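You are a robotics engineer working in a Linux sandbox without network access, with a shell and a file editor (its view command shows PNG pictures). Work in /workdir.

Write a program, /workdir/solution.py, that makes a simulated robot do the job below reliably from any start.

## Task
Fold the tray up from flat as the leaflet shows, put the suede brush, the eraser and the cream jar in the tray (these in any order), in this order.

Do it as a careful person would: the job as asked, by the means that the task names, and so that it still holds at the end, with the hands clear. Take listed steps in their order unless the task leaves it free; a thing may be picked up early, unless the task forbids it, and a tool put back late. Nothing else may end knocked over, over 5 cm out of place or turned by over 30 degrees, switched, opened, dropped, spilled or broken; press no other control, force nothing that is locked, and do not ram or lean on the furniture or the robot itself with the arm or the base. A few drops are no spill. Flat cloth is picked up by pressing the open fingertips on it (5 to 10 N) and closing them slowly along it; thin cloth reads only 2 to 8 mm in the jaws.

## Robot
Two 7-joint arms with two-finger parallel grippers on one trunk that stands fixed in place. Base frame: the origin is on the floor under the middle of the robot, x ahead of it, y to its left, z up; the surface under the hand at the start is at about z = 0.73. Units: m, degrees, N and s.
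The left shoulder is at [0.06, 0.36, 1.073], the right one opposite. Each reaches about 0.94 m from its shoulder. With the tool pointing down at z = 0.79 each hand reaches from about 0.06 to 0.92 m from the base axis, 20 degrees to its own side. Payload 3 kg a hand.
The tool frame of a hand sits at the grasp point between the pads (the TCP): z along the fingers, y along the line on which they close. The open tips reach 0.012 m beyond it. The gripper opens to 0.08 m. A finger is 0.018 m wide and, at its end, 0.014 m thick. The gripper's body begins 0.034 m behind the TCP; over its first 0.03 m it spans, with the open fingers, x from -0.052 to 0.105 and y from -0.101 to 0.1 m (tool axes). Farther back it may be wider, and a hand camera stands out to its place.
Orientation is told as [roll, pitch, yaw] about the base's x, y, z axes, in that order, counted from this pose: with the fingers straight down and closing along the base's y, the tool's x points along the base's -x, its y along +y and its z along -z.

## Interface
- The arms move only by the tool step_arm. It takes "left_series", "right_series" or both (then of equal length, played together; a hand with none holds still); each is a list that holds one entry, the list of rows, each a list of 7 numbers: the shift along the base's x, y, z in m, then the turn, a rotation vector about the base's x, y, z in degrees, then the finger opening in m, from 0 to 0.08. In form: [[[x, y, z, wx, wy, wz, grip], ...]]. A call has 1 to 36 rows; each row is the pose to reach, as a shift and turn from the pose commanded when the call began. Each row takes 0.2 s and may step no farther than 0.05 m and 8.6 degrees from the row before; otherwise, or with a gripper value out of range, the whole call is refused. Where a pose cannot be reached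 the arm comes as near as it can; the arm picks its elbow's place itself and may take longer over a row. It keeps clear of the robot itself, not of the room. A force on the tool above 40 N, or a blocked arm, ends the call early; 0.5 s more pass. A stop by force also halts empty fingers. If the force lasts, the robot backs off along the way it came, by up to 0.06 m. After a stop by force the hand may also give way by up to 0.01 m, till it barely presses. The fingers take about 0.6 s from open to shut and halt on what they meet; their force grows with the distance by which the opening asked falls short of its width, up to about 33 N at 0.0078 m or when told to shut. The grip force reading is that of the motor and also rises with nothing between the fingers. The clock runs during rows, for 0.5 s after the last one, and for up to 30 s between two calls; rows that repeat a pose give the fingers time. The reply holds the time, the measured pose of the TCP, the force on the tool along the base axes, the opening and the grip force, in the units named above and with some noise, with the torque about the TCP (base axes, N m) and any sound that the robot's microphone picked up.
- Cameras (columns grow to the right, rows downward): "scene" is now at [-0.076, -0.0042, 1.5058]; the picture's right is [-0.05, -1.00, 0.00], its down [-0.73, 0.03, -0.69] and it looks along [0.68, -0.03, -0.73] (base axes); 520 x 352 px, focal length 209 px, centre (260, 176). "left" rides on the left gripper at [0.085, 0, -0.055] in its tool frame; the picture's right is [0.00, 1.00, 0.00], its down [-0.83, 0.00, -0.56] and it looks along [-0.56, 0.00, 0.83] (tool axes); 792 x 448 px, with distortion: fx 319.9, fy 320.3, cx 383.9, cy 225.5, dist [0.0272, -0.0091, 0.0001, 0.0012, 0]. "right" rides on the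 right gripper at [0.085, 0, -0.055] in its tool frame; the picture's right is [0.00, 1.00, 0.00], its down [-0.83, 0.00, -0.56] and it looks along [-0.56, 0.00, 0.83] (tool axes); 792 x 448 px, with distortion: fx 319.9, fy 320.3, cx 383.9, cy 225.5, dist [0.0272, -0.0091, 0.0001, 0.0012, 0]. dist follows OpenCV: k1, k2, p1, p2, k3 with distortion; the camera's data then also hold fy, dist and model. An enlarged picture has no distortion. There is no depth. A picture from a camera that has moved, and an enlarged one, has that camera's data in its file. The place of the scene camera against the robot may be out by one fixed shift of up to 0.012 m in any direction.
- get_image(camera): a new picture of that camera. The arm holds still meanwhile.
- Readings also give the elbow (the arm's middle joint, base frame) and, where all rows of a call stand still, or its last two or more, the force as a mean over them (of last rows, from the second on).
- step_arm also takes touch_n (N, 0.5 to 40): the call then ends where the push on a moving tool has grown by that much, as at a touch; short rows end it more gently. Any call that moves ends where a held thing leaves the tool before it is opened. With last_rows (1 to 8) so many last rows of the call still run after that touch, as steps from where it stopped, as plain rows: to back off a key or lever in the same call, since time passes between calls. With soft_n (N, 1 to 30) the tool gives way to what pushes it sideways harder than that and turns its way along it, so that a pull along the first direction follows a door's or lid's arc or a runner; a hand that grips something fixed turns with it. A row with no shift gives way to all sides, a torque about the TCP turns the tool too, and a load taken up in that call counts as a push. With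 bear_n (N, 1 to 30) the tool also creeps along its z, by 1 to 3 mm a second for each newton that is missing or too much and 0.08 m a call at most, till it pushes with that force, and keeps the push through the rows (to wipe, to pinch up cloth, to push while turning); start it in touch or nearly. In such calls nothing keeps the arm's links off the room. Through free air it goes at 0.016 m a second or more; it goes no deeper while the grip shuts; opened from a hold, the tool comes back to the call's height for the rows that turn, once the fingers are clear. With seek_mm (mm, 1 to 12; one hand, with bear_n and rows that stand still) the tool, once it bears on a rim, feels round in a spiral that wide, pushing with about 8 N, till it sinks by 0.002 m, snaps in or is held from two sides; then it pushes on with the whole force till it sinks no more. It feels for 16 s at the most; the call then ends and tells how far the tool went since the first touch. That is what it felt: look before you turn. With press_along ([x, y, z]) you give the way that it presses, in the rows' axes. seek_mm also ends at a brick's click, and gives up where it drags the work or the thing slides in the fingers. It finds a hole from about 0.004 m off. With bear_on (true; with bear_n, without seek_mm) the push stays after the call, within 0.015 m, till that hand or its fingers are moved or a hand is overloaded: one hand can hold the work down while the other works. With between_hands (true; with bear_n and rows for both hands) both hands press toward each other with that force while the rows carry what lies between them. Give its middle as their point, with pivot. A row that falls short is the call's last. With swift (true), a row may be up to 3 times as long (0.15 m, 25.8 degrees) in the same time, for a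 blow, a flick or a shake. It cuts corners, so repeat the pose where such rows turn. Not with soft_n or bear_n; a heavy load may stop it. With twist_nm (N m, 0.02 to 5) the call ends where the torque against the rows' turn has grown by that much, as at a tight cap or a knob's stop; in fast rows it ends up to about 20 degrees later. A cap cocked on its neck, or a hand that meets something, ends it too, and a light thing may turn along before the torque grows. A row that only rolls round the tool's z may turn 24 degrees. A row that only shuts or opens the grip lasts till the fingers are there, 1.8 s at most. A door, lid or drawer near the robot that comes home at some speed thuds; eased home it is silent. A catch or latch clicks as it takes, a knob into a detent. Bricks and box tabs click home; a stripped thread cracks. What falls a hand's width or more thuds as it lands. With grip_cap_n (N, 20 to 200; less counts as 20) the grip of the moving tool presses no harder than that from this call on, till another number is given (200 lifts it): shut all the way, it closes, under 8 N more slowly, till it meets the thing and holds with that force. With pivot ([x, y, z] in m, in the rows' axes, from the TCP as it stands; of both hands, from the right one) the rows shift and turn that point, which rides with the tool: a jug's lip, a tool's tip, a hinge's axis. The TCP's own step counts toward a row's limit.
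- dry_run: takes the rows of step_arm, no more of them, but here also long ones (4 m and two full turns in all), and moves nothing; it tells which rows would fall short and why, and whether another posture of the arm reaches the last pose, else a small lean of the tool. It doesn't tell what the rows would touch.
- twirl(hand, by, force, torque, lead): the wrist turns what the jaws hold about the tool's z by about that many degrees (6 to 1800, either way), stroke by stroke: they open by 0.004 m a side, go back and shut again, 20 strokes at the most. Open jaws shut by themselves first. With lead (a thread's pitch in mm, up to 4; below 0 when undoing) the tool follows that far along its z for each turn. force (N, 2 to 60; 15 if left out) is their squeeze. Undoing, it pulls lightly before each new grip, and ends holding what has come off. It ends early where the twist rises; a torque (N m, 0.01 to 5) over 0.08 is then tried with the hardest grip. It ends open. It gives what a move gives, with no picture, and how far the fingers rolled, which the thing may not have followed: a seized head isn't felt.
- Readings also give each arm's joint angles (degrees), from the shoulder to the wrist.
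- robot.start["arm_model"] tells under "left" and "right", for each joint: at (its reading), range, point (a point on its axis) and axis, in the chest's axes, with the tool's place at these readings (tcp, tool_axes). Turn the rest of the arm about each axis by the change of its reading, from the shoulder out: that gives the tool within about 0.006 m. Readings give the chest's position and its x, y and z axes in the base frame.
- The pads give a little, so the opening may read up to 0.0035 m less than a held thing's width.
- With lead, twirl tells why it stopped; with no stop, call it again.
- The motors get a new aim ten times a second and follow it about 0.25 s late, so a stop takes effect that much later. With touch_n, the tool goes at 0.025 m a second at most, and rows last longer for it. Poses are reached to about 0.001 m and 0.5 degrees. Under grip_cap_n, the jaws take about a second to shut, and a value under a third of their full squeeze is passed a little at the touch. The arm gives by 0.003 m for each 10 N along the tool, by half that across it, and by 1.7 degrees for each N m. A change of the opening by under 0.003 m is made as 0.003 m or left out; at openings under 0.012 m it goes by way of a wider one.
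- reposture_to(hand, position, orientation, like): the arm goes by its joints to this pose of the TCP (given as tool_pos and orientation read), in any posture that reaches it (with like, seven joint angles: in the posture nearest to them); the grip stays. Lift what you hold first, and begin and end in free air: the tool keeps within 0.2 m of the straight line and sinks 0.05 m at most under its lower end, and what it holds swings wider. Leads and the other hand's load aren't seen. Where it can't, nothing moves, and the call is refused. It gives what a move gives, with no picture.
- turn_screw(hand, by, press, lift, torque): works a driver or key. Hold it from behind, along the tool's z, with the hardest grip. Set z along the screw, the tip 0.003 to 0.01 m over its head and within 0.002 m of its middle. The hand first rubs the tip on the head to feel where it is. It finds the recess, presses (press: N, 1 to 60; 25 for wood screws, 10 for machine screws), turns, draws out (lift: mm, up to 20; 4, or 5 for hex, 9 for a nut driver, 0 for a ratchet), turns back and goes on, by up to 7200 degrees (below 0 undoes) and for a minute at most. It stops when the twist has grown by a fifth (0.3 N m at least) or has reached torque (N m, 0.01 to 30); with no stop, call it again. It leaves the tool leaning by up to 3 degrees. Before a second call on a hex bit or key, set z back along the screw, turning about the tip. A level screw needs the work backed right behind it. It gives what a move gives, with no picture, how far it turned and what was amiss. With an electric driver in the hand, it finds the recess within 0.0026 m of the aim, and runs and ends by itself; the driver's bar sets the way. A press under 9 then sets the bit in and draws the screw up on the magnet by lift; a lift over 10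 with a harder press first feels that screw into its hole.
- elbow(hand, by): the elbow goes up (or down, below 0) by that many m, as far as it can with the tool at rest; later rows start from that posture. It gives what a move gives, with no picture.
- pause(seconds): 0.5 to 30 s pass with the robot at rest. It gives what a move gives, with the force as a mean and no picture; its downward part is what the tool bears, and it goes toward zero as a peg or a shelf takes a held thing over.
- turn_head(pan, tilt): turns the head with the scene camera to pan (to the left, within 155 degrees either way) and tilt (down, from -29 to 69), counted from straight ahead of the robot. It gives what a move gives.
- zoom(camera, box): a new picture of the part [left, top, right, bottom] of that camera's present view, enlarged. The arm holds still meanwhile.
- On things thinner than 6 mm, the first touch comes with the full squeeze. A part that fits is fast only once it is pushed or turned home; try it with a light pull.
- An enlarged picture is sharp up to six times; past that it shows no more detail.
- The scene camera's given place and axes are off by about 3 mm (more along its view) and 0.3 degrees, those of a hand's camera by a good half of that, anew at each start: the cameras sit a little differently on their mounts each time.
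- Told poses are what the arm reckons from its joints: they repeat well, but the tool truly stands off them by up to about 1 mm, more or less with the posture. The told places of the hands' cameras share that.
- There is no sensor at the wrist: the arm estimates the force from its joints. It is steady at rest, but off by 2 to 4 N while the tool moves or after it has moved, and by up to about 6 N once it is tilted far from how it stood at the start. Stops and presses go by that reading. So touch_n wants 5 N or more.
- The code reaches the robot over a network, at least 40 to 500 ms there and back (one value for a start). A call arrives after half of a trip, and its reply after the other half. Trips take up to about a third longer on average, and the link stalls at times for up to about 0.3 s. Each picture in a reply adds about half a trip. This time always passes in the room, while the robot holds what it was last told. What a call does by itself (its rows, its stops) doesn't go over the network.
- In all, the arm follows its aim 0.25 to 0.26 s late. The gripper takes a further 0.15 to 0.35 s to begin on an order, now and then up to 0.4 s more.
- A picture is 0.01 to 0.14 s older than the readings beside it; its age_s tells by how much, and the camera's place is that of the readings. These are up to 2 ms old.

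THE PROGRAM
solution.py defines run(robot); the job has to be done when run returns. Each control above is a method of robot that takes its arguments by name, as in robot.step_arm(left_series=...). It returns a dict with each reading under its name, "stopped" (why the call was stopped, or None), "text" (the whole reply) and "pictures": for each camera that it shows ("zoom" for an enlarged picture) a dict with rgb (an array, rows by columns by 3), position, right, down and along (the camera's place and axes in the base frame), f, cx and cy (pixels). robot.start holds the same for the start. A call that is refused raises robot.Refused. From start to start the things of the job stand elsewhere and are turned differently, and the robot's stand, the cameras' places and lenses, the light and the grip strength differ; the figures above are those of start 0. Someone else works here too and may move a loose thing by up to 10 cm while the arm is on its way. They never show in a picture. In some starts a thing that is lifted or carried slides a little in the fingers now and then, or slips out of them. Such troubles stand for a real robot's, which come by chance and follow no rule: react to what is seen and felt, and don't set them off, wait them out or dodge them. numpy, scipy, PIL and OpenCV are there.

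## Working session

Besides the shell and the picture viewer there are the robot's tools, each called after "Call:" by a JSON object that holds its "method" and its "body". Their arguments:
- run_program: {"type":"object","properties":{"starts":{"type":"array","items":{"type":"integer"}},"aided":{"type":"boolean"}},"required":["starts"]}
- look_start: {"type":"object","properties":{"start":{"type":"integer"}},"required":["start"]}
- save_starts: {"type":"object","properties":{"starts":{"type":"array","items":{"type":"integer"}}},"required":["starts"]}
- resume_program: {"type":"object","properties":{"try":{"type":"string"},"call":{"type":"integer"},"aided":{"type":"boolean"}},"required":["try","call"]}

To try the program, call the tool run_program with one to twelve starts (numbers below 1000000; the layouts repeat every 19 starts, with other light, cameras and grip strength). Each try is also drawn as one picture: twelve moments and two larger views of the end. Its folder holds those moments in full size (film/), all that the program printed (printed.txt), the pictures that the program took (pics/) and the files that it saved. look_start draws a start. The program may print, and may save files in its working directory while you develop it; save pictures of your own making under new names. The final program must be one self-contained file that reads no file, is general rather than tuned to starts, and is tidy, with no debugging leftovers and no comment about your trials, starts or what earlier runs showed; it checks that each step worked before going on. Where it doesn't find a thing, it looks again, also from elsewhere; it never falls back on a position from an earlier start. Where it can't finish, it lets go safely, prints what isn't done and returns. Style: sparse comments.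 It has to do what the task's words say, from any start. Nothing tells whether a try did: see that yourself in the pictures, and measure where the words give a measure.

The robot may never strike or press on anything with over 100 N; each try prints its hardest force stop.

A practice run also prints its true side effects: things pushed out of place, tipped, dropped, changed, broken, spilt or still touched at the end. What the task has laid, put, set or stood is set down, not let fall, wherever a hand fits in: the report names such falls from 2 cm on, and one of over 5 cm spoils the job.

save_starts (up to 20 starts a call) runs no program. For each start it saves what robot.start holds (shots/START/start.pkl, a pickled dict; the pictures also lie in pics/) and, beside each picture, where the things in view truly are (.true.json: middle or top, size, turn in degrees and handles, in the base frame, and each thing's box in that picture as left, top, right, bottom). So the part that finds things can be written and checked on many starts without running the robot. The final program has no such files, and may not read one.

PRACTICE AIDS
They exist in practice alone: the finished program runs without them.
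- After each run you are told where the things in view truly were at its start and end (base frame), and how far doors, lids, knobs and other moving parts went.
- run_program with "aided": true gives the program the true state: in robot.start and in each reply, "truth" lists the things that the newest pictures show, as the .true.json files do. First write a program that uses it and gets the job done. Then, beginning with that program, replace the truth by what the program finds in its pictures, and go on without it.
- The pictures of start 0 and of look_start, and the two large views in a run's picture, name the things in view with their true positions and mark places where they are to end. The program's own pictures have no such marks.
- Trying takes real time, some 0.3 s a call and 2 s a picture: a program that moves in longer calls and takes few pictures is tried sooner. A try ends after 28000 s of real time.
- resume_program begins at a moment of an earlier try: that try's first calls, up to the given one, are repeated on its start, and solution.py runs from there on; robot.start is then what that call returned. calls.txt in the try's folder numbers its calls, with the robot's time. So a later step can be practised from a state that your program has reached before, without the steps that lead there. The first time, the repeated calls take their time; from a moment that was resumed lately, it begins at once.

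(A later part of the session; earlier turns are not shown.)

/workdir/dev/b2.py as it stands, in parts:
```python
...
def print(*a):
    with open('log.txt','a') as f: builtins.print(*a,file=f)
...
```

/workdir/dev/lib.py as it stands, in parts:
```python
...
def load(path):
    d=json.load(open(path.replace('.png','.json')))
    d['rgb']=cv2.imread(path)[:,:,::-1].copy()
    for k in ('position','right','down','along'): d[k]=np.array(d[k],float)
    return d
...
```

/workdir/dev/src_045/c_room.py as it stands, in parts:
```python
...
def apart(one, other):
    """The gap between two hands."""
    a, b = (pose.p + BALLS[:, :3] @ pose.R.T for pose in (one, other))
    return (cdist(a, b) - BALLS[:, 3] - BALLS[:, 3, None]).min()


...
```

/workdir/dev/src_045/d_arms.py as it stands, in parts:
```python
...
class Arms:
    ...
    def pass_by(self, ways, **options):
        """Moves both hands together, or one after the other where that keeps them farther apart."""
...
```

```bash
cd /workdir
cp -r src dev/src_045
cat > dev/j1.py <<'E'
import pickle,sys,numpy as np
np.set_printoptions(precision=3,suppress=True,linewidth=200)
d='runs/'+sys.argv[1].replace('_','_start'); a,b=map(int,sys.argv[2:4])
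for n,step,J in pickle.load(open(d+'/joints.pkl','rb')):
    if a<=n<=b:
        print(n,*['%s q%s p%s e%s'%(h[0],np.round(J[h][0]).astype(int),np.round(J[h][1],2),np.round(J[h][4],2)) for h in J])
E
python3 dev/j1.py 045_4 68 77; python3 dev/j1.py 045_10 72 81; echo; python3 dev/j1.py 045_13 188 204; grep spot runs/045_start{4,10,1,8,13}/log.txt | head -40
```

```text
69 l q[-139   24  116  142  -27   52   -3] p[0.47 0.54 0.99] e[0.04 0.48 1.38] r q[ 25  31  29 101  -1  64  48] p[0.42 0.13 0.91] e[ 0.25 -0.23  1.3 ]
71 l q[-139   24  116  142  -27   52   -3] p[0.47 0.54 0.99] e[0.04 0.48 1.38] r q[ 46  35  17 124 -89  25  47] p[0.29 0.15 0.77] e[ 0.21 -0.17  1.29]
72 l q[-127  -22  148  156   52   18  -24] p[0.4  0.3  0.76] e[0.2  0.24 1.34] r q[ 46  35  17 124 -89  25  47] p[0.29 0.15 0.77] e[ 0.21 -0.17  1.29]
73 l q[-121  -27  145  153   63   21  -32] p[0.4  0.3  0.75] e[0.21 0.21 1.32] r q[ 46  35  17 124 -89  25  47] p[0.29 0.15 0.77] e[ 0.21 -0.17  1.29]
74 l q[-121  -27  145  153   64   20  -33] p[0.4  0.3  0.75] e[0.21 0.21 1.32] r q[ 46  35  17 124 -89  25  47] p[0.29 0.15 0.77] e[ 0.21 -0.17  1.29]
75 l q[-121  -27  145  153   64   20  -33] p[0.4  0.3  0.75] e[0.21 0.21 1.32] r q[ 46  40  15 119 -93  24  48] p[0.32 0.15 0.74] e[ 0.23 -0.16  1.26]
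76 l q[-122  -27  145  153   65   20  -33] p[0.4  0.3  0.75] e[0.21 0.21 1.32] r q[ 44  35  16 121 -87  24  42] p[0.33 0.15 0.77] e[ 0.22 -0.17  1.29]
77 l q[-122  -27  145  153   65   20  -33] p[0.4  0.3  0.75] e[0.21 0.21 1.32] r q[ 44  35  16 121 -87  24  42] p[0.33 0.15 0.77] e[ 0.22 -0.17  1.29]
73 l q[-76 -17  51 143  17  49 -37] p[0.47 0.54 0.99] e[0.11 0.3  1.39] r q[26 37 26 92 -2 68 46] p[0.47 0.13 0.91] e[ 0.27 -0.22  1.28]
75 l q[-76 -17  51 143  17  49 -37] p[0.47 0.54 0.99] e[0.11 0.3  1.39] r q[ 45  37  14 119 -86  22  40] p[0.35 0.15 0.77] e[ 0.23 -0.17  1.28]
76 l q[-123  -28  142  147   53   25  -26] p[0.45 0.3  0.76] e[0.22 0.22 1.32] r q[ 45  37  14 119 -86  22  40] p[0.35 0.15 0.77] e[ 0.23 -0.17  1.28]
77 l q[-125  -31  144  146   56   24  -29] p[0.45 0.3  0.75] e[0.23 0.21 1.31] r q[ 45  37  14 119 -86  22  40] p[0.35 0.15 0.77] e[ 0.23 -0.17  1.28]
78 l q[-125  -31  144  146   57   24  -30] p[0.45 0.3  0.75] e[0.23 0.21 1.31] r q[ 45  37  14 119 -86  22  40] p[0.35 0.15 0.77] e[ 0.23 -0.17  1.28]
79 l q[-125  -31  144  146   57   24  -30] p[0.45 0.3  0.75] e[0.23 0.21 1.31] r q[ 44  43  12 114 -89  21  41] p[0.37 0.15 0.74] e[ 0.24 -0.16  1.25]
80 l q[-126  -31  144  145   57   24  -30] p[0.45 0.3  0.75] e[0.23 0.21 1.31] r q[ 42  38  14 117 -84  21  35] p[0.38 0.15 0.77] e[ 0.24 -0.17  1.27]
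81 l q[-126  -31  144  145   57   24  -30] p[0.45 0.3  0.75] e[0.23 0.21 1.31] r q[ 42  38  14 117 -84  21  35] p[0.38 0.15 0.77] e[ 0.24 -0.17  1.27]

189 l q[-142  -40  118  128   62   64  -75] p[0.52 0.51 0.83] e[0.29 0.27 1.29] r q[ 50  48  11 100  -6  20 -18] p[0.41 0.25 0.78] e[ 0.23 -0.13  1.23]
190 l q[-129  -38  121  136   70   56  -71] p[0.5  0.41 0.8 ] e[0.26 0.23 1.3 ] r q[ 50  47  11 100  -6  20 -18] p[0.4  0.25 0.78] e[ 0.23 -0.13  1.23]
191 l q[-115  -44  125  141   69   30  -58] p[0.5  0.4  0.78] e[0.23 0.16 1.27] r q[ 50  47  11 100  -6  20 -18] p[0.4  0.25 0.78] e[ 0.23 -0.13  1.23]
192 l q[-116  -43  125  141   69   30  -58] p[0.5  0.4  0.78] e[0.23 0.16 1.27] r q[ 50  47  11 100  -6  20 -18] p[0.4  0.25 0.78] e[ 0.23 -0.13  1.23]
193 l q[-116  -44  125  141   69   30  -58] p[0.5  0.4  0.78] e[0.23 0.16 1.27] r q[ 50  47  11 100  -6  20 -18] p[0.4  0.25 0.78] e[ 0.23 -0.13  1.23]
194 l q[-116  -44  125  141   69   30  -58] p[0.5  0.4  0.77] e[0.23 0.16 1.27] r q[ 50  47  11 100  -6  20 -18] p[0.4  0.25 0.78] e[ 0.23 -0.13  1.23]
195 l q[-118  -43  125  140   69   32  -60] p[0.5  0.4  0.77] e[0.24 0.17 1.27] r q[ 50  48  11 100  -6  20 -18] p[0.41 0.25 0.78] e[ 0.23 -0.13  1.23]
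196 l q[-120  -42  125  140   70   34  -63] p[0.5  0.4  0.77] e[0.24 0.18 1.28] r q[ 50  48  11 100  -6  20 -18] p[0.41 0.25 0.78] e[ 0.23 -0.13  1.23]
197 l q[-122  -41  126  139   70   36  -64] p[0.5  0.4  0.77] e[0.24 0.19 1.28] r q[ 50  48  11 100  -6  20 -18] p[0.41 0.25 0.78] e[ 0.23 -0.13  1.23]
198 l q[-122  -41  126  139   70   36  -64] p[0.5  0.41 0.77] e[0.24 0.19 1.28] r q[ 50  48  11 100  -6  20 -18] p[0.41 0.25 0.78] e[ 0.23 -0.13  1.23]
199 l q[-122  -41  126  139   70   36  -64] p[0.5  0.41 0.77] e[0.25 0.19 1.28] r q[ 50  48  11  99  -6  20 -18] p[0.41 0.25 0.78] e[ 0.23 -0.13  1.23]
200 l q[-122  -41  126  139   70   36  -64] p[0.5  0.41 0.77] e[0.25 0.19 1.28] r q[ 50  48  11 100  -6  20 -18] p[0.41 0.25 0.78] e[ 0.23 -0.13  1.23]
201 l q[-123  -40  126  139   70   37  -65] p[0.5  0.41 0.77] e[0.25 0.19 1.28] r q[ 50  48  11 100  -6  20 -18] p[0.41 0.25 0.78] e[ 0.23 -0.13  1.23]
202 l q[-118  -45  126  140   71   30  -60] p[0.5  0.4  0.76] e[0.24 0.16 1.26] r q[ 50  48  11  99  -6  20 -18] p[0.41 0.25 0.78] e[ 0.23 -0.13  1.23]
203 l q[-118  -45  126  140   71   30  -60] p[0.5  0.4  0.76] e[0.24 0.16 1.26] r q[ 50  48  11  99  -6  20 -18] p[0.41 0.25 0.78] e[ 0.23 -0.13  1.23]
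204 l q[-120  -42  129  140   67   26  -57] p[0.5  0.41 0.77] e[0.24 0.18 1.27] r q[ 50  48  11  99  -6  19 -18] p[0.41 0.26 0.78] e[ 0.23 -0.13  1.23]
runs/045_start4/log.txt:  spot (0.399 0.220 -0.0) edge (0.329 0.000 -0.0)
runs/045_start4/log.txt:  spot (0.399 0.220 -0.0) edge (0.329 0.000 -0.0)
runs/045_start10/log.txt:  spot (0.448 0.220 0.1) edge (0.379 0.000 0.1)
runs/045_start10/log.txt:  spot (0.448 0.220 0.1) edge (0.379 0.000 0.1)
runs/045_start1/log.txt:  spot (0.449 0.100 0.2) edge (0.379 0.000 0.2)
runs/045_start1/log.txt:  spot (0.449 0.100 0.2) edge (0.379 0.000 0.2)
runs/045_start1/log.txt:  spot (0.504 0.100 -9.8) edge (0.379 0.000 0.2)
runs/045_start1/log.txt:  spot (0.504 0.100 -9.8) edge (0.379 0.000 0.2)
runs/045_start1/log.txt:  spot (0.504 0.100 -9.8) edge (0.379 0.000 0.2)
runs/045_start1/log.txt:  spot (0.504 0.100 -9.8) edge (0.379 0.000 0.2)
runs/045_start1/log.txt:  spot (0.504 0.100 -9.8) edge (0.379 0.000 0.2)
runs/045_start8/log.txt:  spot (0.450 0.180 -0.2) edge (0.380 0.000 -0.2)
runs/045_start8/log.txt:  spot (0.450 0.180 -0.2) edge (0.380 0.000 -0.2)
runs/045_start8/log.txt:  spot (0.485 0.180 -20.2) edge (0.380 0.000 -0.2)
runs/045_start8/log.txt:  spot (0.485 0.180 -20.2) edge (0.380 0.000 -0.2)
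runs/045_start8/log.txt:  spot (0.485 0.180 -10.2) edge (0.380 0.000 -0.2)
runs/045_start8/log.txt:  spot (0.485 0.180 -10.2) edge (0.380 0.000 -0.2)
runs/045_start8/log.txt:  spot (0.485 0.160 -10.2) edge (0.380 0.000 -0.2)
runs/045_start13/log.txt:  spot (0.448 0.320 0.2) edge (0.380 0.000 0.2)
runs/045_start13/log.txt:  spot (0.448 0.320 0.2) edge (0.380 0.000 0.2)
runs/045_start13/log.txt:  spot (0.483 0.340 0.2) edge (0.380 0.000 0.2)
runs/045_start13/log.txt:  spot (0.483 0.340 -9.8) edge (0.380 0.000 0.2)
runs/045_start13/log.txt:  spot (0.483 0.300 -9.8) edge (0.380 0.000 0.2)
runs/045_start13/log.txt:  spot (0.483 0.300 -9.8) edge (0.380 0.000 0.2)
runs/045_start13/log.txt:  spot (0.484 0.160 -9.8) edge (0.380 0.000 0.2)
```

```bash
cd /workdir && python3 - <<'E'
import pickle,glob,numpy as np,collections
R=np.array([[-164.0, 164.0], [-99.0, 99.0], [-164.0, 164.0], [6.0, 174.0], [-164.0, 164.0], [-33.0, 179.0], [-209.0, 119.0]])
S=collections.defaultdict(list)
for d in sorted(glob.glob('runs/045_*')):
    for n,step,J in pickle.load(open(d+'/joints.pkl','rb')):
        st=step if step[0]!='put' else ('put',)
        for h in J: S[(st,h)].append(J[h][0])
for k,v in S.items():
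    v=np.array(v); print(str(k).ljust(34),' '.join('%4d..%-4d'%(a,b) for a,b in zip(v.min(0),v.max(0))))
E
sed -n '/== put (.suede/,/== put (.eraser/p' runs/045_start1/log.txt | sed 's/| bw.*//' | cut -c1-170 | head -60
```

```text
(('survey',), 'left')                 5..14     10..25     -1..7      84..101     0..7      72..104    11..13  
(('survey',), 'right')                4..13     10..25      0..9      84..101     0..6      72..104    11..14  
(('prepare',), 'left')              -60..16    -20..49     -4..65     78..164   -38..56     -2..79   -104..67  
(('prepare',), 'right')               6..74    -14..70    -23..24     28..147    -1..52     22..85     13..119 
(('long_wall', 1), 'left')         -122..9     -11..60      9..127    66..162   -26..14     -3..77   -110..20  
(('long_wall', 1), 'right')          -3..80    -14..56    -23..27     84..147   -68..7      13..50     13..111 
(('long_wall', -1), 'left')        -139..10    -48..39      0..148   114..157   -43..84     15..59    -54..50  
(('long_wall', -1), 'right')        -13..80     21..62    -17..51     75..140  -115..33      3..78    -49..77  
(('ears', 1), 'left')              -114..4     -34..57      2..98     82..166   -65..39      0..76   -120..49  
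(('ears', 1), 'right')              -19..45     27..58     16..61     81..140   -45..-7      7..34    -45..15  
(('ears', -1), 'left')             -114..0     -34..47     16..98     98..159   -54..44      4..76   -135..41  
(('ears', -1), 'right')             -13..53     19..66      3..52     56..148   -52..30      0..74    -48..98  
(('end_wall', -1), 'left')          -80..-15    20..51     31..61    122..157   -53..9       3..39   -122..-58 
(('end_wall', -1), 'right')         -17..63     17..57    -12..43     72..146   -18..42     -9..66      9..95  
(('end_wall', 1), 'left')          -150..18    -50..54     -1..131    82..159   -59..72      4..82   -140..50  
(('end_wall', 1), 'right')            2..61     17..49    -11..39     91..136   -23..9      -3..49    -41..65  
(('fetch_tray',), 'left')          -118..14    -36..42     -1..102    78..150   -12..46     30..80    -43..47  
(('fetch_tray',), 'right')          -16..50     13..68     -8..44     24..142   -52..31      3..116   -84..76  
(('check',), 'left')                -82..1     -32..-15     2..64    145..150     0..35     46..56    -43..4   
(('check',), 'right')                 7..50     25..45     -8..33     81..113   -27..19     40..74    -29..61  
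#206 t=493 == put ('suede brush',)
#206 t=493 == check ()
  #208 find r0.12 (0.507 0.101 -9.6) q0.160 err [2 0] 0.4 
  #208 suede brush (0.404 0.102 88.8) base 0.01 err [-289 -312] 29 (0.755, 0)
#208 t=496 == fetch_tray ()
    #209 l[-90 310 249] F[-3 -2 -2] w79 r[-84  24 151] F[-1  0  0] w80 
  #210 suede brush (0.397 0.102 -90.0) base 0.01 err [-286 -319] 30 (0.755, 0)
  grasp [-0.014  0.     0.025] heading 180 tilt 0 0.048
    #211 r[-108   -3   92] F[1 1 3] w48 
    #213 l[-90 311 250] F[-2  0 -2] w79 r[-91  24 150] F[2 0 2] w80 
    #215 l[-90 310 250] F[-3  0  0] w79 r[ 242 -261  280] F[-1  2  2] w80 
  #216 suede brush (0.493 -0.011 -5.4) base 0.00 err [-236 -179] -65 (0.755, 0)
  #216 eraser (0.595 -0.352 48.8) base 0.01 err [2 1] -0 (0.75, 0)
  #216 cream jar (0.668 -0.402 -90.0) base 0.01 err [2 2] 34 (0.76, 0)
    #217 l[-90 310 250] F[-3 -2 -1] w79 r[ 42 -84 151] F[-1  1  2] w80 
  #218 suede brush (0.409 0.097 -90.0) base 0.01 err [-287 -306] 30 (0.755, 0)
    #219 l[-90 310 250] F[-1 -2  0] w79 r[-79  20 151] F[ 0 -1  2] w80 
    #221 l[-90 309 250] F[-1 -2 -1] w79 r[124 -37 281] F[-1  0  2] w80 
  #222 suede brush (0.549 0.200 -7.5) base 0.00 err [-447 -236] -68 (0.755, 0)
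  #223 right hand out of reach, approached as far as the arm can: row 5 (row 5: the arm is stretched; short by 0.009 m and 8.0 degrees)
  #223 TROUBLE Trouble('a pose is out of reach') 
#223 t=523 == put ('suede brush',)
#223 t=523 == check ()
  #225 find r0.12 (0.507 0.101 -9.7) q0.175 err [2 1] 0.3 
  #225 suede brush (0.404 0.109 85.7) base 0.01 err [-295 -316] 26 (0.755, 0)
#225 t=526 == fetch_tray ()
    #226 l[-91 317 251] F[-2 -1  1] w79 r[-86  31 151] F[0 0 2] w80 
  #227 suede brush (0.397 0.091 88.4) base 0.01 err [-276 -313] 28 (0.755, 0)
  grasp [0.014 0.    0.025] heading -0 tilt 0 0.048
    #228 r[-107  -15   93] F[1 0 2] w48 
    #230 l[-89 310 250] F[-2 -2  0] w79 r[-90  12 151] F[ 0 -1  2] w80 
  #231 suede brush (0.394 0.101 84.7) base 0.01 err [-283 -321] 25 (0.755, 0)
  grasp [0.    0.    0.025] heading -0 tilt 0 0.048
    #232 r[-110  -20   93] F[ 2 -1  4] w48 
    #234 l[-89 310 250] F[-4 -1  0] w79 r[-95  21 151] F[-2  1  2] w80 
  #235 suede brush (0.398 0.132 87.7) base 0.01 err [-312 -333] 28 (0.755, 0)
    #236 l[-95 340 251] F[-2 -2 -1] w79 r[-96  53 151] F[0 1 4] w80 
  #237 suede brush (0.398 0.108 88.0) base 0.01 err [-291 -321] 28 (0.755, 0)
  grasp [0.014 0.    0.025] heading -0 tilt 0 0.048
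    #238 r[-108    1   93] F[ 2 -1  2] w48 
  #239 TROUBLE Trouble('the suede brush does not stay where it was seen') 
    #240 r[-109    2  139] F[0 0 1] w48 
#240 t=549 == put ('eraser',)
#274 t=619 == put ('suede brush',)
#274 t=619 == fetch_tray ()
    #275 l[-96 336 250] F[-1 -2  1] w79 r[-89  51 150] F[-1 -1  3] w80 
  #276 eraser (0.515 0.046 -11.0) base 0.00 err [ 5 -3] -2 (0.743, 0)
  #276 cream jar (0.539 0.129 -23.2) base 0.00 err [7 0] -78 (0.753, 0)
    #277 l[-90 310 250] F[-3  0  0] w79 r[ 242 -261  281] F[0 1 2] w80 
  #278 suede brush (0.492 -0.012 -5.4) base 0.00 err [-235 -179] -65 (0.755, 0)
  #278 eraser (0.522 0.035 -10.0) base 0.00 err [-3  6] -1 (0.743, 0)
  #278 cream jar (0.542 0.125 0.0) base 0.00 err [9 5] -55 (0.753, 0)
    #279 l[-91 310 250] F[-2 -2  1] w79 r[ 41 -85 151] F[0 0 3] w80 
  #280 suede brush (0.409 0.135 83.8) base 0.01 err [-321 -325] 24 (0.755, 0)
  #280 eraser (0.520 0.041 -9.5) base 0.00 err [0 1] -0 (0.743, 0)
    #281 l[-97 343 250] F[-2 -1  1] w79 r[-86  58 151] F[0 0 2] w80 
  #282 suede brush (0.399 0.143 85.0) base 0.01 err [-322 -337] 25 (0.755, 0)
  #282 eraser (0.516 0.047 -10.3) base 0.00 err [ 5 -4] -1 (0.743, 0)
  #282 cream jar (0.539 0.135 -19.2) base 0.00 err [ 2 -2] -74 (0.753, 0)
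  grasp [0.    0.    0.025] heading -0 tilt 0 0.048
```

```bash
cd /workdir; wc -l src/*.py; cat src/a_geom.py src/b_see.py
```

```text
  145 src/a_geom.py
  197 src/b_see.py
  147 src/c_room.py
  119 src/d_arms.py
   94 src/e_poses.py
  468 src/g_job.py
   36 src/h_run.py
 1206 total
"""Folds a flat card tray and puts the suede brush, the eraser and the cream jar in it."""
import re
from collections import namedtuple
from contextlib import suppress

import cv2
import numpy as np
from scipy import ndimage
from scipy.optimize import minimize
from scipy.spatial.distance import cdist
from scipy.spatial.transform import Rotation

X, Y, Z = np.eye(3)
DOWN = np.diag([-1.0, 1.0, -1.0])
TABLE = 0.73
HANDS = {1: 'left', -1: 'right'}
SIDE = {'left': 1, 'right': -1}
SHOULDER = {'left': np.array([0.06, 0.36]), 'right': np.array([0.06, -0.36])}

# Gripper, along the tool's z from the TCP: the finger's end and the ledge at the pad's top.
TIP, LEDGE = 0.012, -0.006
FINGER, PAD, OPEN = 0.0145, 0.018, 0.08
CAMERA = (0.085, 0, -0.055)
# The hand and its wrist as balls: x, y, z in the tool's frame, and radius.
BALLS = np.array([(0, y, -0.07, 0.04) for y in (-0.07, -0.035, 0, 0.035, 0.07)] +
                 [(0, 0, z, 0.06) for z in (-0.14, -0.2, -0.26)] + [(0.085, 0, -0.065, 0.025), (-0.035, 0, -0.06, 0.022)])

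# Tray frame: X across the tray and away from the robot, Y along it to the left, Z up from the table.
CARD, FLUTE = 0.003, 0.0077
HALF_W, HALF_L = 0.0715, 0.113
WALL, END, STRIP = 0.058, 0.0585, 0.007
EAR_Y, SLOT_Y, BLANK_L = 0.110, 0.1065, 0.237

INSIDE = np.array([0.070, 0.105])
RIM, BOARD = 0.0605, 0.01

Pose = namedtuple('Pose', 'p R grip')
Sighting = namedtuple('Sighting', 'frame base')

# How far the tray is folded: the angle of each long wall, the ends with their ears tucked in, the closed ends.
Shape = namedtuple('Shape', 'walls tucked closed')

# hold: the fingertips' height over the thing's foot. hue: weights on the channels of colours() under which the thing
# stands out from the table by more than levels. slot: its usual place and turn in the tray.
Item = namedtuple('Item', 'length width height hold hue levels slot')
ITEMS = {
    'suede brush': Item(0.116, 0.034, 0.030, 0.013, (1, -0.35, 0.03), (0.025, 0.04, 0.055), (-0.015, 0.03, 90)),
    'eraser': Item(0.064, 0.026, 0.021, 0.010, (-0.3, 1, 0.1), (0.35, 0.5), (0.02, -0.055, 0)),
    'cream jar': Item(0.046, 0.046, 0.041, 0.018, (-1, 0.2, 0), (0.32, 0.45), (0.033, 0.04, 0)),
}


class Trouble(Exception):
    """A step did not go as it should."""


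def sind(a):
    return np.sin(np.radians(a))


def cosd(a):
    return np.cos(np.radians(a))


def rot(v):
    return Rotation.from_rotvec(np.asarray(v, float), degrees=True).as_matrix()


def rotvec(R):
    return Rotation.from_matrix(R).as_rotvec(degrees=True)


def wrap(a):
    return (a + 90) % 180 - 90


def steps(a, b, by):
    return np.linspace(a, b, max(1, int(np.ceil(abs(b - a) / by))) + 1)


def tool(cam, pitch=0.0, out=Z, roll=0.0):
    """Fingers down with the camera on side cam; the top leans by pitch toward cam and by roll toward out."""
    upright = np.column_stack([cam, np.cross(-Z, cam), -Z])
    return rot(roll * np.cross(Z, out)) @ rot(pitch * np.cross(Z, cam)) @ upright


def heading(R):
    """How far the hand is turned about the vertical from having its camera toward the robot."""
    return np.degrees(np.arctan2(-R[1, 0], -R[0, 0]))


def finger(R, out):
    """Sign, along the tool's y, of the finger on side out."""
    return np.sign(out @ R[:, 1])


def touch(p, R, grip, at=(0, 0, TIP)):
    """The pose that brings the tool's point at to p."""
    return Pose(np.asarray(p, float) - R @ np.asarray(at, float), R, grip)


def shift(pose, by):
    return pose._replace(p=pose.p + by)


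def level(pose, z):
    return shift(pose, (z - pose.p[2]) * Z)


def eye(p, pitch=-15):
    """The pose that has the hand's camera at p; with a pitch of -34 it looks straight down."""
    return touch(p, tool(-X, pitch), OPEN, CAMERA)


class Frame:
    """A place and a turn on the table."""

    def __init__(self, x, y, yaw=0.0):
        self.origin = np.array([x, y, TABLE])
        self.yaw = yaw
        c, s = cosd(yaw), sind(yaw)
        self.R = np.array([[c, -s, 0], [s, c, 0], [0, 0, 1]])

    def point(self, p):
        return self.origin + np.asarray(p, float) @ self.R.T

    def local(self, p):
        return (p - self.origin) @ self.R

    def place(self, pose):
        return Pose(self.point(pose.p), self.R @ pose.R, pose.grip)

    def relative(self, pose):
        return Pose(self.local(pose.p), self.R.T @ pose.R, pose.grip)

    def moved(self, dx=0.0, dy=0.0, turn=0.0):
        return Frame(self.origin[0] + dx, self.origin[1] + dy, self.yaw + turn)

    def toward(self, other, part):
        """The frame that lies part of the way to other; part may be given for x, y and yaw each."""
        return self.moved(*np.multiply(part, [*(other.origin - self.origin)[:2], other.yaw - self.yaw]))

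    def off(self, other):
        """How far apart two frames are, with a turn counted at the radius of the tray's ends."""
        return np.linalg.norm(other.origin - self.origin) + HALF_L * np.radians(abs(other.yaw - self.yaw))
def project(cam, points):
    q = np.asarray(points, float) - cam['position']
    depth = q @ cam['along']
    x, y = (q @ cam[axis] / np.maximum(depth, 1e-3) for axis in ('right', 'down'))
    r2 = np.minimum(x * x + y * y, 3.0)
    if cam.get('dist') is not None:
        k1, k2, p1, p2, k3 = cam['dist']
        s = 1 + r2 * (k1 + r2 * (k2 + r2 * k3))
        x, y = x * s + 2 * p1 * x * y + p2 * (r2 + 2 * x * x), y * s + p1 * (r2 + 2 * y * y) + 2 * p2 * x * y
    pixels = np.stack([cam['f'] * x + cam['cx'], cam.get('fy', cam['f']) * y + cam['cy']], -1)
    return np.where((depth > 0.02)[..., None], np.clip(pixels, -99, 9999), -99)


def sample(cam, image, points, outside=0.0):
    """The image's values at a list or a grid of points in the room."""
    if points.ndim == 2:
        return sample(cam, image, points[None], outside)[0]
    return cv2.remap(image, project(cam, points).astype(np.float32), None, cv2.INTER_LINEAR, borderValue=[outside] * 3)


def grid(xs, ys, z):
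    return np.stack(np.broadcast_arrays(xs[:, None], ys[None], z), -1)


def warmth(rgb):
    """High for wood and card, low for grey, black and white."""
    return (rgb[..., 0] - rgb[..., 2]) / (rgb.sum(-1) + 12)


def dark_lines(cam):
    """How much darker than its brown surroundings each thin line is: slots, slits and fluted edges."""
    rgb = cv2.GaussianBlur(cam['rgb'].astype(np.float32), (0, 0), 0.7)
    size = int(cam['f'] * 0.005 / max(cam['position'][2] - TABLE, 0.1)) * 2 + 3
    around = cv2.morphologyEx(rgb, cv2.MORPH_CLOSE, cv2.getStructuringElement(cv2.MORPH_ELLIPSE, (size, size)))
    depth = np.log((around.mean(-1) + 4) / (rgb.mean(-1) + 4))
    return np.clip((depth - 0.05) / 0.35, 0, 1) * (warmth(around) > 0.08)


def colours(cam):
    """log(R/G), log(G/B) and log(G) of each pixel."""
    r, g, b = np.log(cv2.GaussianBlur(cam['rgb'].astype(np.float32), (0, 0), 1.2) + 3).transpose(2, 0, 1)
    return np.dstack([r - g, g - b, g])


def line(a, b):
    return np.linspace(a, b, max(2, int(np.linalg.norm(np.subtract(b, a)) / 0.002) + 1))


def wall_point(sx, angle, r, y=0.0):
    return np.array([sx * (HALF_W + r * cosd(angle)), y, CARD / 2 + r * sind(angle)])


def rim(sx, angle):
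    return line(wall_point(sx, angle, WALL, -0.108), wall_point(sx, angle, WALL, 0.108))


def ear_top(sx, sy, wall, angle, start=0.02):
    hinge = wall_point(sx, wall, WALL - 0.002, sy * EAR_Y)
    along = np.array([-sx * sind(angle), sy * cosd(angle), 0])
    return line(hinge + start * along, hinge + 0.044 * along)


def landmarks(shape, rim_weight):
    """Points on the tray and their weights: over 0 where it shows a dark line, under 0 where it is plain."""
    marks = []
    for sx, wall in shape.walls.items():
        if wall > 60:
            marks.append((rim(sx, wall), 0.8 if shape.closed else rim_weight))
        for sy in (1, -1):
            def mark(weight, x0, x1, y0, y1, z=CARD):
                marks.append((line((sx * x0, sy * y0, z), (sx * x1, sy * y1, z)), weight))

            if sy in shape.closed:
                x, y = INSIDE
                for inward, weight in ((0, 0.6), (0.008, -0.4)):
                    mark(weight, 0.001, x - inward, y - inward, y - inward)
                    mark(weight, x - inward, x - inward, 0.001, y - inward)
                for z in (0.02, 0.04, RIM):
                    mark(2.0, x - 0.001, x, y, y + 0.001, z)
                mark(-0.6, HALF_W, HALF_W, 0.119, 0.14, RIM)
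                continue
            for y in (SLOT_Y - 0.001, SLOT_Y + 0.001):
                mark(1.0, 0.0235, 0.0515, y, y)
            for x in (0.0115, 0.054):
                mark(-0.6, x, x + 0.01, SLOT_Y, SLOT_Y)
            mark(-0.6, 0.0235, 0.0515, 0.098, 0.098)
            if wall < 10:
                mark(1.0, 0.0737, 0.0737, 0.11, 0.169)
                mark(-0.6, 0.08, 0.08, 0.13, 0.16)
            if sy in shape.tucked:
                marks.append((ear_top(sx, sy, 90, 90, 0.004), 1.0))
    return np.vstack([points for points, _ in marks]), np.concatenate([[weight] * len(points) for points, weight in marks])


def search(cam, lines, marks, weights, near, radius, turn):
    """The frame within radius and turn of near at which the marks match best."""
    cell, half = 0.002, 105
    n = int(radius / cell)
    xs, ys = near.origin[:2, None] + np.arange(-n - half, n + half + 1) * cell
    heights = np.round(marks[:, 2], 3)
    layers = [(heights == z, cv2.GaussianBlur(sample(cam, lines, grid(xs, ys, TABLE + z)), (0, 0), 0.8))
              for z in np.unique(heights)]
    best = (-np.inf, near)
    for yaw in steps(-turn, turn, 1.5):
        cells = np.rint(marks @ near.moved(turn=yaw).R.T / cell).astype(int) + half
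        score = 0
        for rows, flat in layers:
            kernel = np.zeros((2 * half + 1,) * 2, np.float32)
            np.add.at(kernel, (cells[rows, 0], cells[rows, 1]), weights[rows])
            score = score + cv2.matchTemplate(flat, kernel, cv2.TM_CCORR)
        i, j = np.unravel_index(np.argmax(score), score.shape)
        if score[i, j] > best[0]:
            best = (score[i, j], near.moved((i - n) * cell, (j - n) * cell, yaw))
    return best[1]


def find_tray(cam, near, shape, radius, turn):
    """The tray's frame and the length, in m, of the landmarks that bear it out on its weaker side."""
    lines = dark_lines(cam)
    rough = search(cam, lines, *landmarks(shape, 0.35), near, radius, turn)
    marks, weights = landmarks(shape, 0.03)
    smooth = cv2.GaussianBlur(lines, (0, 0), 1.2)

    def shifted(v):
        return rough.moved(v[0] / 1000, v[1] / 1000, v[2] / 2)

    fit = minimize(lambda v: -weights @ sample(cam, smooth, shifted(v).point(marks)), np.zeros(3),
                   method='Nelder-Mead', options={'initial_simplex': np.vstack([np.eye(3) * 2, -np.ones(3)])})
    frame = shifted(fit.x)
    support = 0.002 * weights * sample(cam, smooth, frame.point(marks))
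    return frame.moved(turn=wrap(frame.yaw) - frame.yaw), min(support[sx * marks[:, 0] > 0].sum() for sx in (1, -1))


def flutes(cam, grey, a, b):
    """How plainly the zigzag of a cut edge shows between a and b, taken three flutes at a time."""
    length = np.linalg.norm(b - a)
    phase = np.arange(36 * int(length / FLUTE / 3)) / 12
    points = a + np.outer(phase * FLUTE / length, b - a)
    across = 0.0007 * np.cross((b - a) / length, Z)
    wave = np.nan_to_num(sample(cam, grey, points + across, np.nan) - sample(cam, grey, points - across, np.nan))
    return np.median(abs((wave * np.exp(2j * np.pi * phase)).reshape(-1, 36).mean(1)))


def best_angle(cam, tray, edge, angles):
    """The angle at which edge(angle) looks most like a cut edge, or None."""
    grey = np.log(cam['rgb'].astype(np.float32).mean(-1) + 4)
    seen = [flutes(cam, grey, *tray.point(edge(angle))[[0, -1]]) for angle in angles]
    return angles[np.argmax(seen)] if max(seen) > 0.03 else None


def table_colour(cam):
    return np.median(colours(cam)[warmth(cam['rgb'].astype(np.float32)) > 0.12], axis=0)


def disc(size):
    return cv2.getStructuringElement(cv2.MORPH_ELLIPSE, (size, size))


def blobs(cam, mask, z):
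    """The frames, lengths and widths of a mask's patches that lie wholly in the picture, taken to be at height z."""
    cell = 0.001
    xs, ys = cam['position'][:2, None] + np.arange(-0.36, 0.36, cell)
    mask = mask.astype(np.float32)
    flat = np.uint8(sample(cam, mask, grid(xs, ys, TABLE + z)) > 0.5)
    for operation, size in ((cv2.MORPH_OPEN, 3), (cv2.MORPH_CLOSE, 7), (cv2.MORPH_OPEN, 9)):
        flat = cv2.morphologyEx(flat, operation, disc(size))
    for blob in cv2.findContours(flat, cv2.RETR_EXTERNAL, cv2.CHAIN_APPROX_SIMPLE)[0]:
        (j, i), (width, length), angle = cv2.minAreaRect(blob)
        frame = Frame(xs[0] + cell * i, ys[0] + cell * j, wrap(90 * (width > length) - angle))
        around = np.column_stack([xs[blob[:, 0, 1]], ys[blob[:, 0, 0]], np.full(len(blob), TABLE + z)])
        pixels = project(cam, around)
        if np.all((pixels > 4) & (pixels < np.array(mask.shape[::-1]) - 5)):
            yield frame, cell * max(length, width), cell * min(length, width)


def find_item(cam, colour, name, allowed):
    """Where a thing lies, with its length along the frame's X, or None. colour is taken less that of the table."""
    item = ITEMS[name]
    z = BOARD + 0.7 * item.height
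    likeness = cv2.GaussianBlur(colour @ np.float32(item.hue), (0, 0), 1.2)
    likeness[(colour[..., 2] < -1.5) | (likeness > 4 * max(item.levels))] = 0
    finds = [(abs(length - item.length) + abs(width - item.width), frame)
             for least in item.levels for frame, length, width in blobs(cam, likeness > least, z)
             if 0.6 < length / item.length < 1.6 and 0.4 < width / item.width < 1.9 and allowed(frame.origin)]
    if not finds:
        return None
    frame = min(finds, key=lambda find: find[0])[1]
    if name == 'eraser':
        # Only its sleeve is yellow.
        ends = sample(cam, colour, frame.point([(-0.031, 0, z), (0.031, 0, z)]))
        whiteness = ends[:, 2] - ends[:, 1]
        frame = Frame(*frame.point((0.008 * np.sign(whiteness[1] - whiteness[0]), 0, 0))[:2], frame.yaw)
    beside = grid(steps(-0.4, 0.4, 0.1) * item.length, np.array([-1, 1]) * (item.width / 2 + 0.014), BOARD)
    on_board = np.mean(sample(cam, colour, frame.point(beside))[..., 1] < -0.18) > 0.45
    return Sighting(frame, BOARD * on_board)
```

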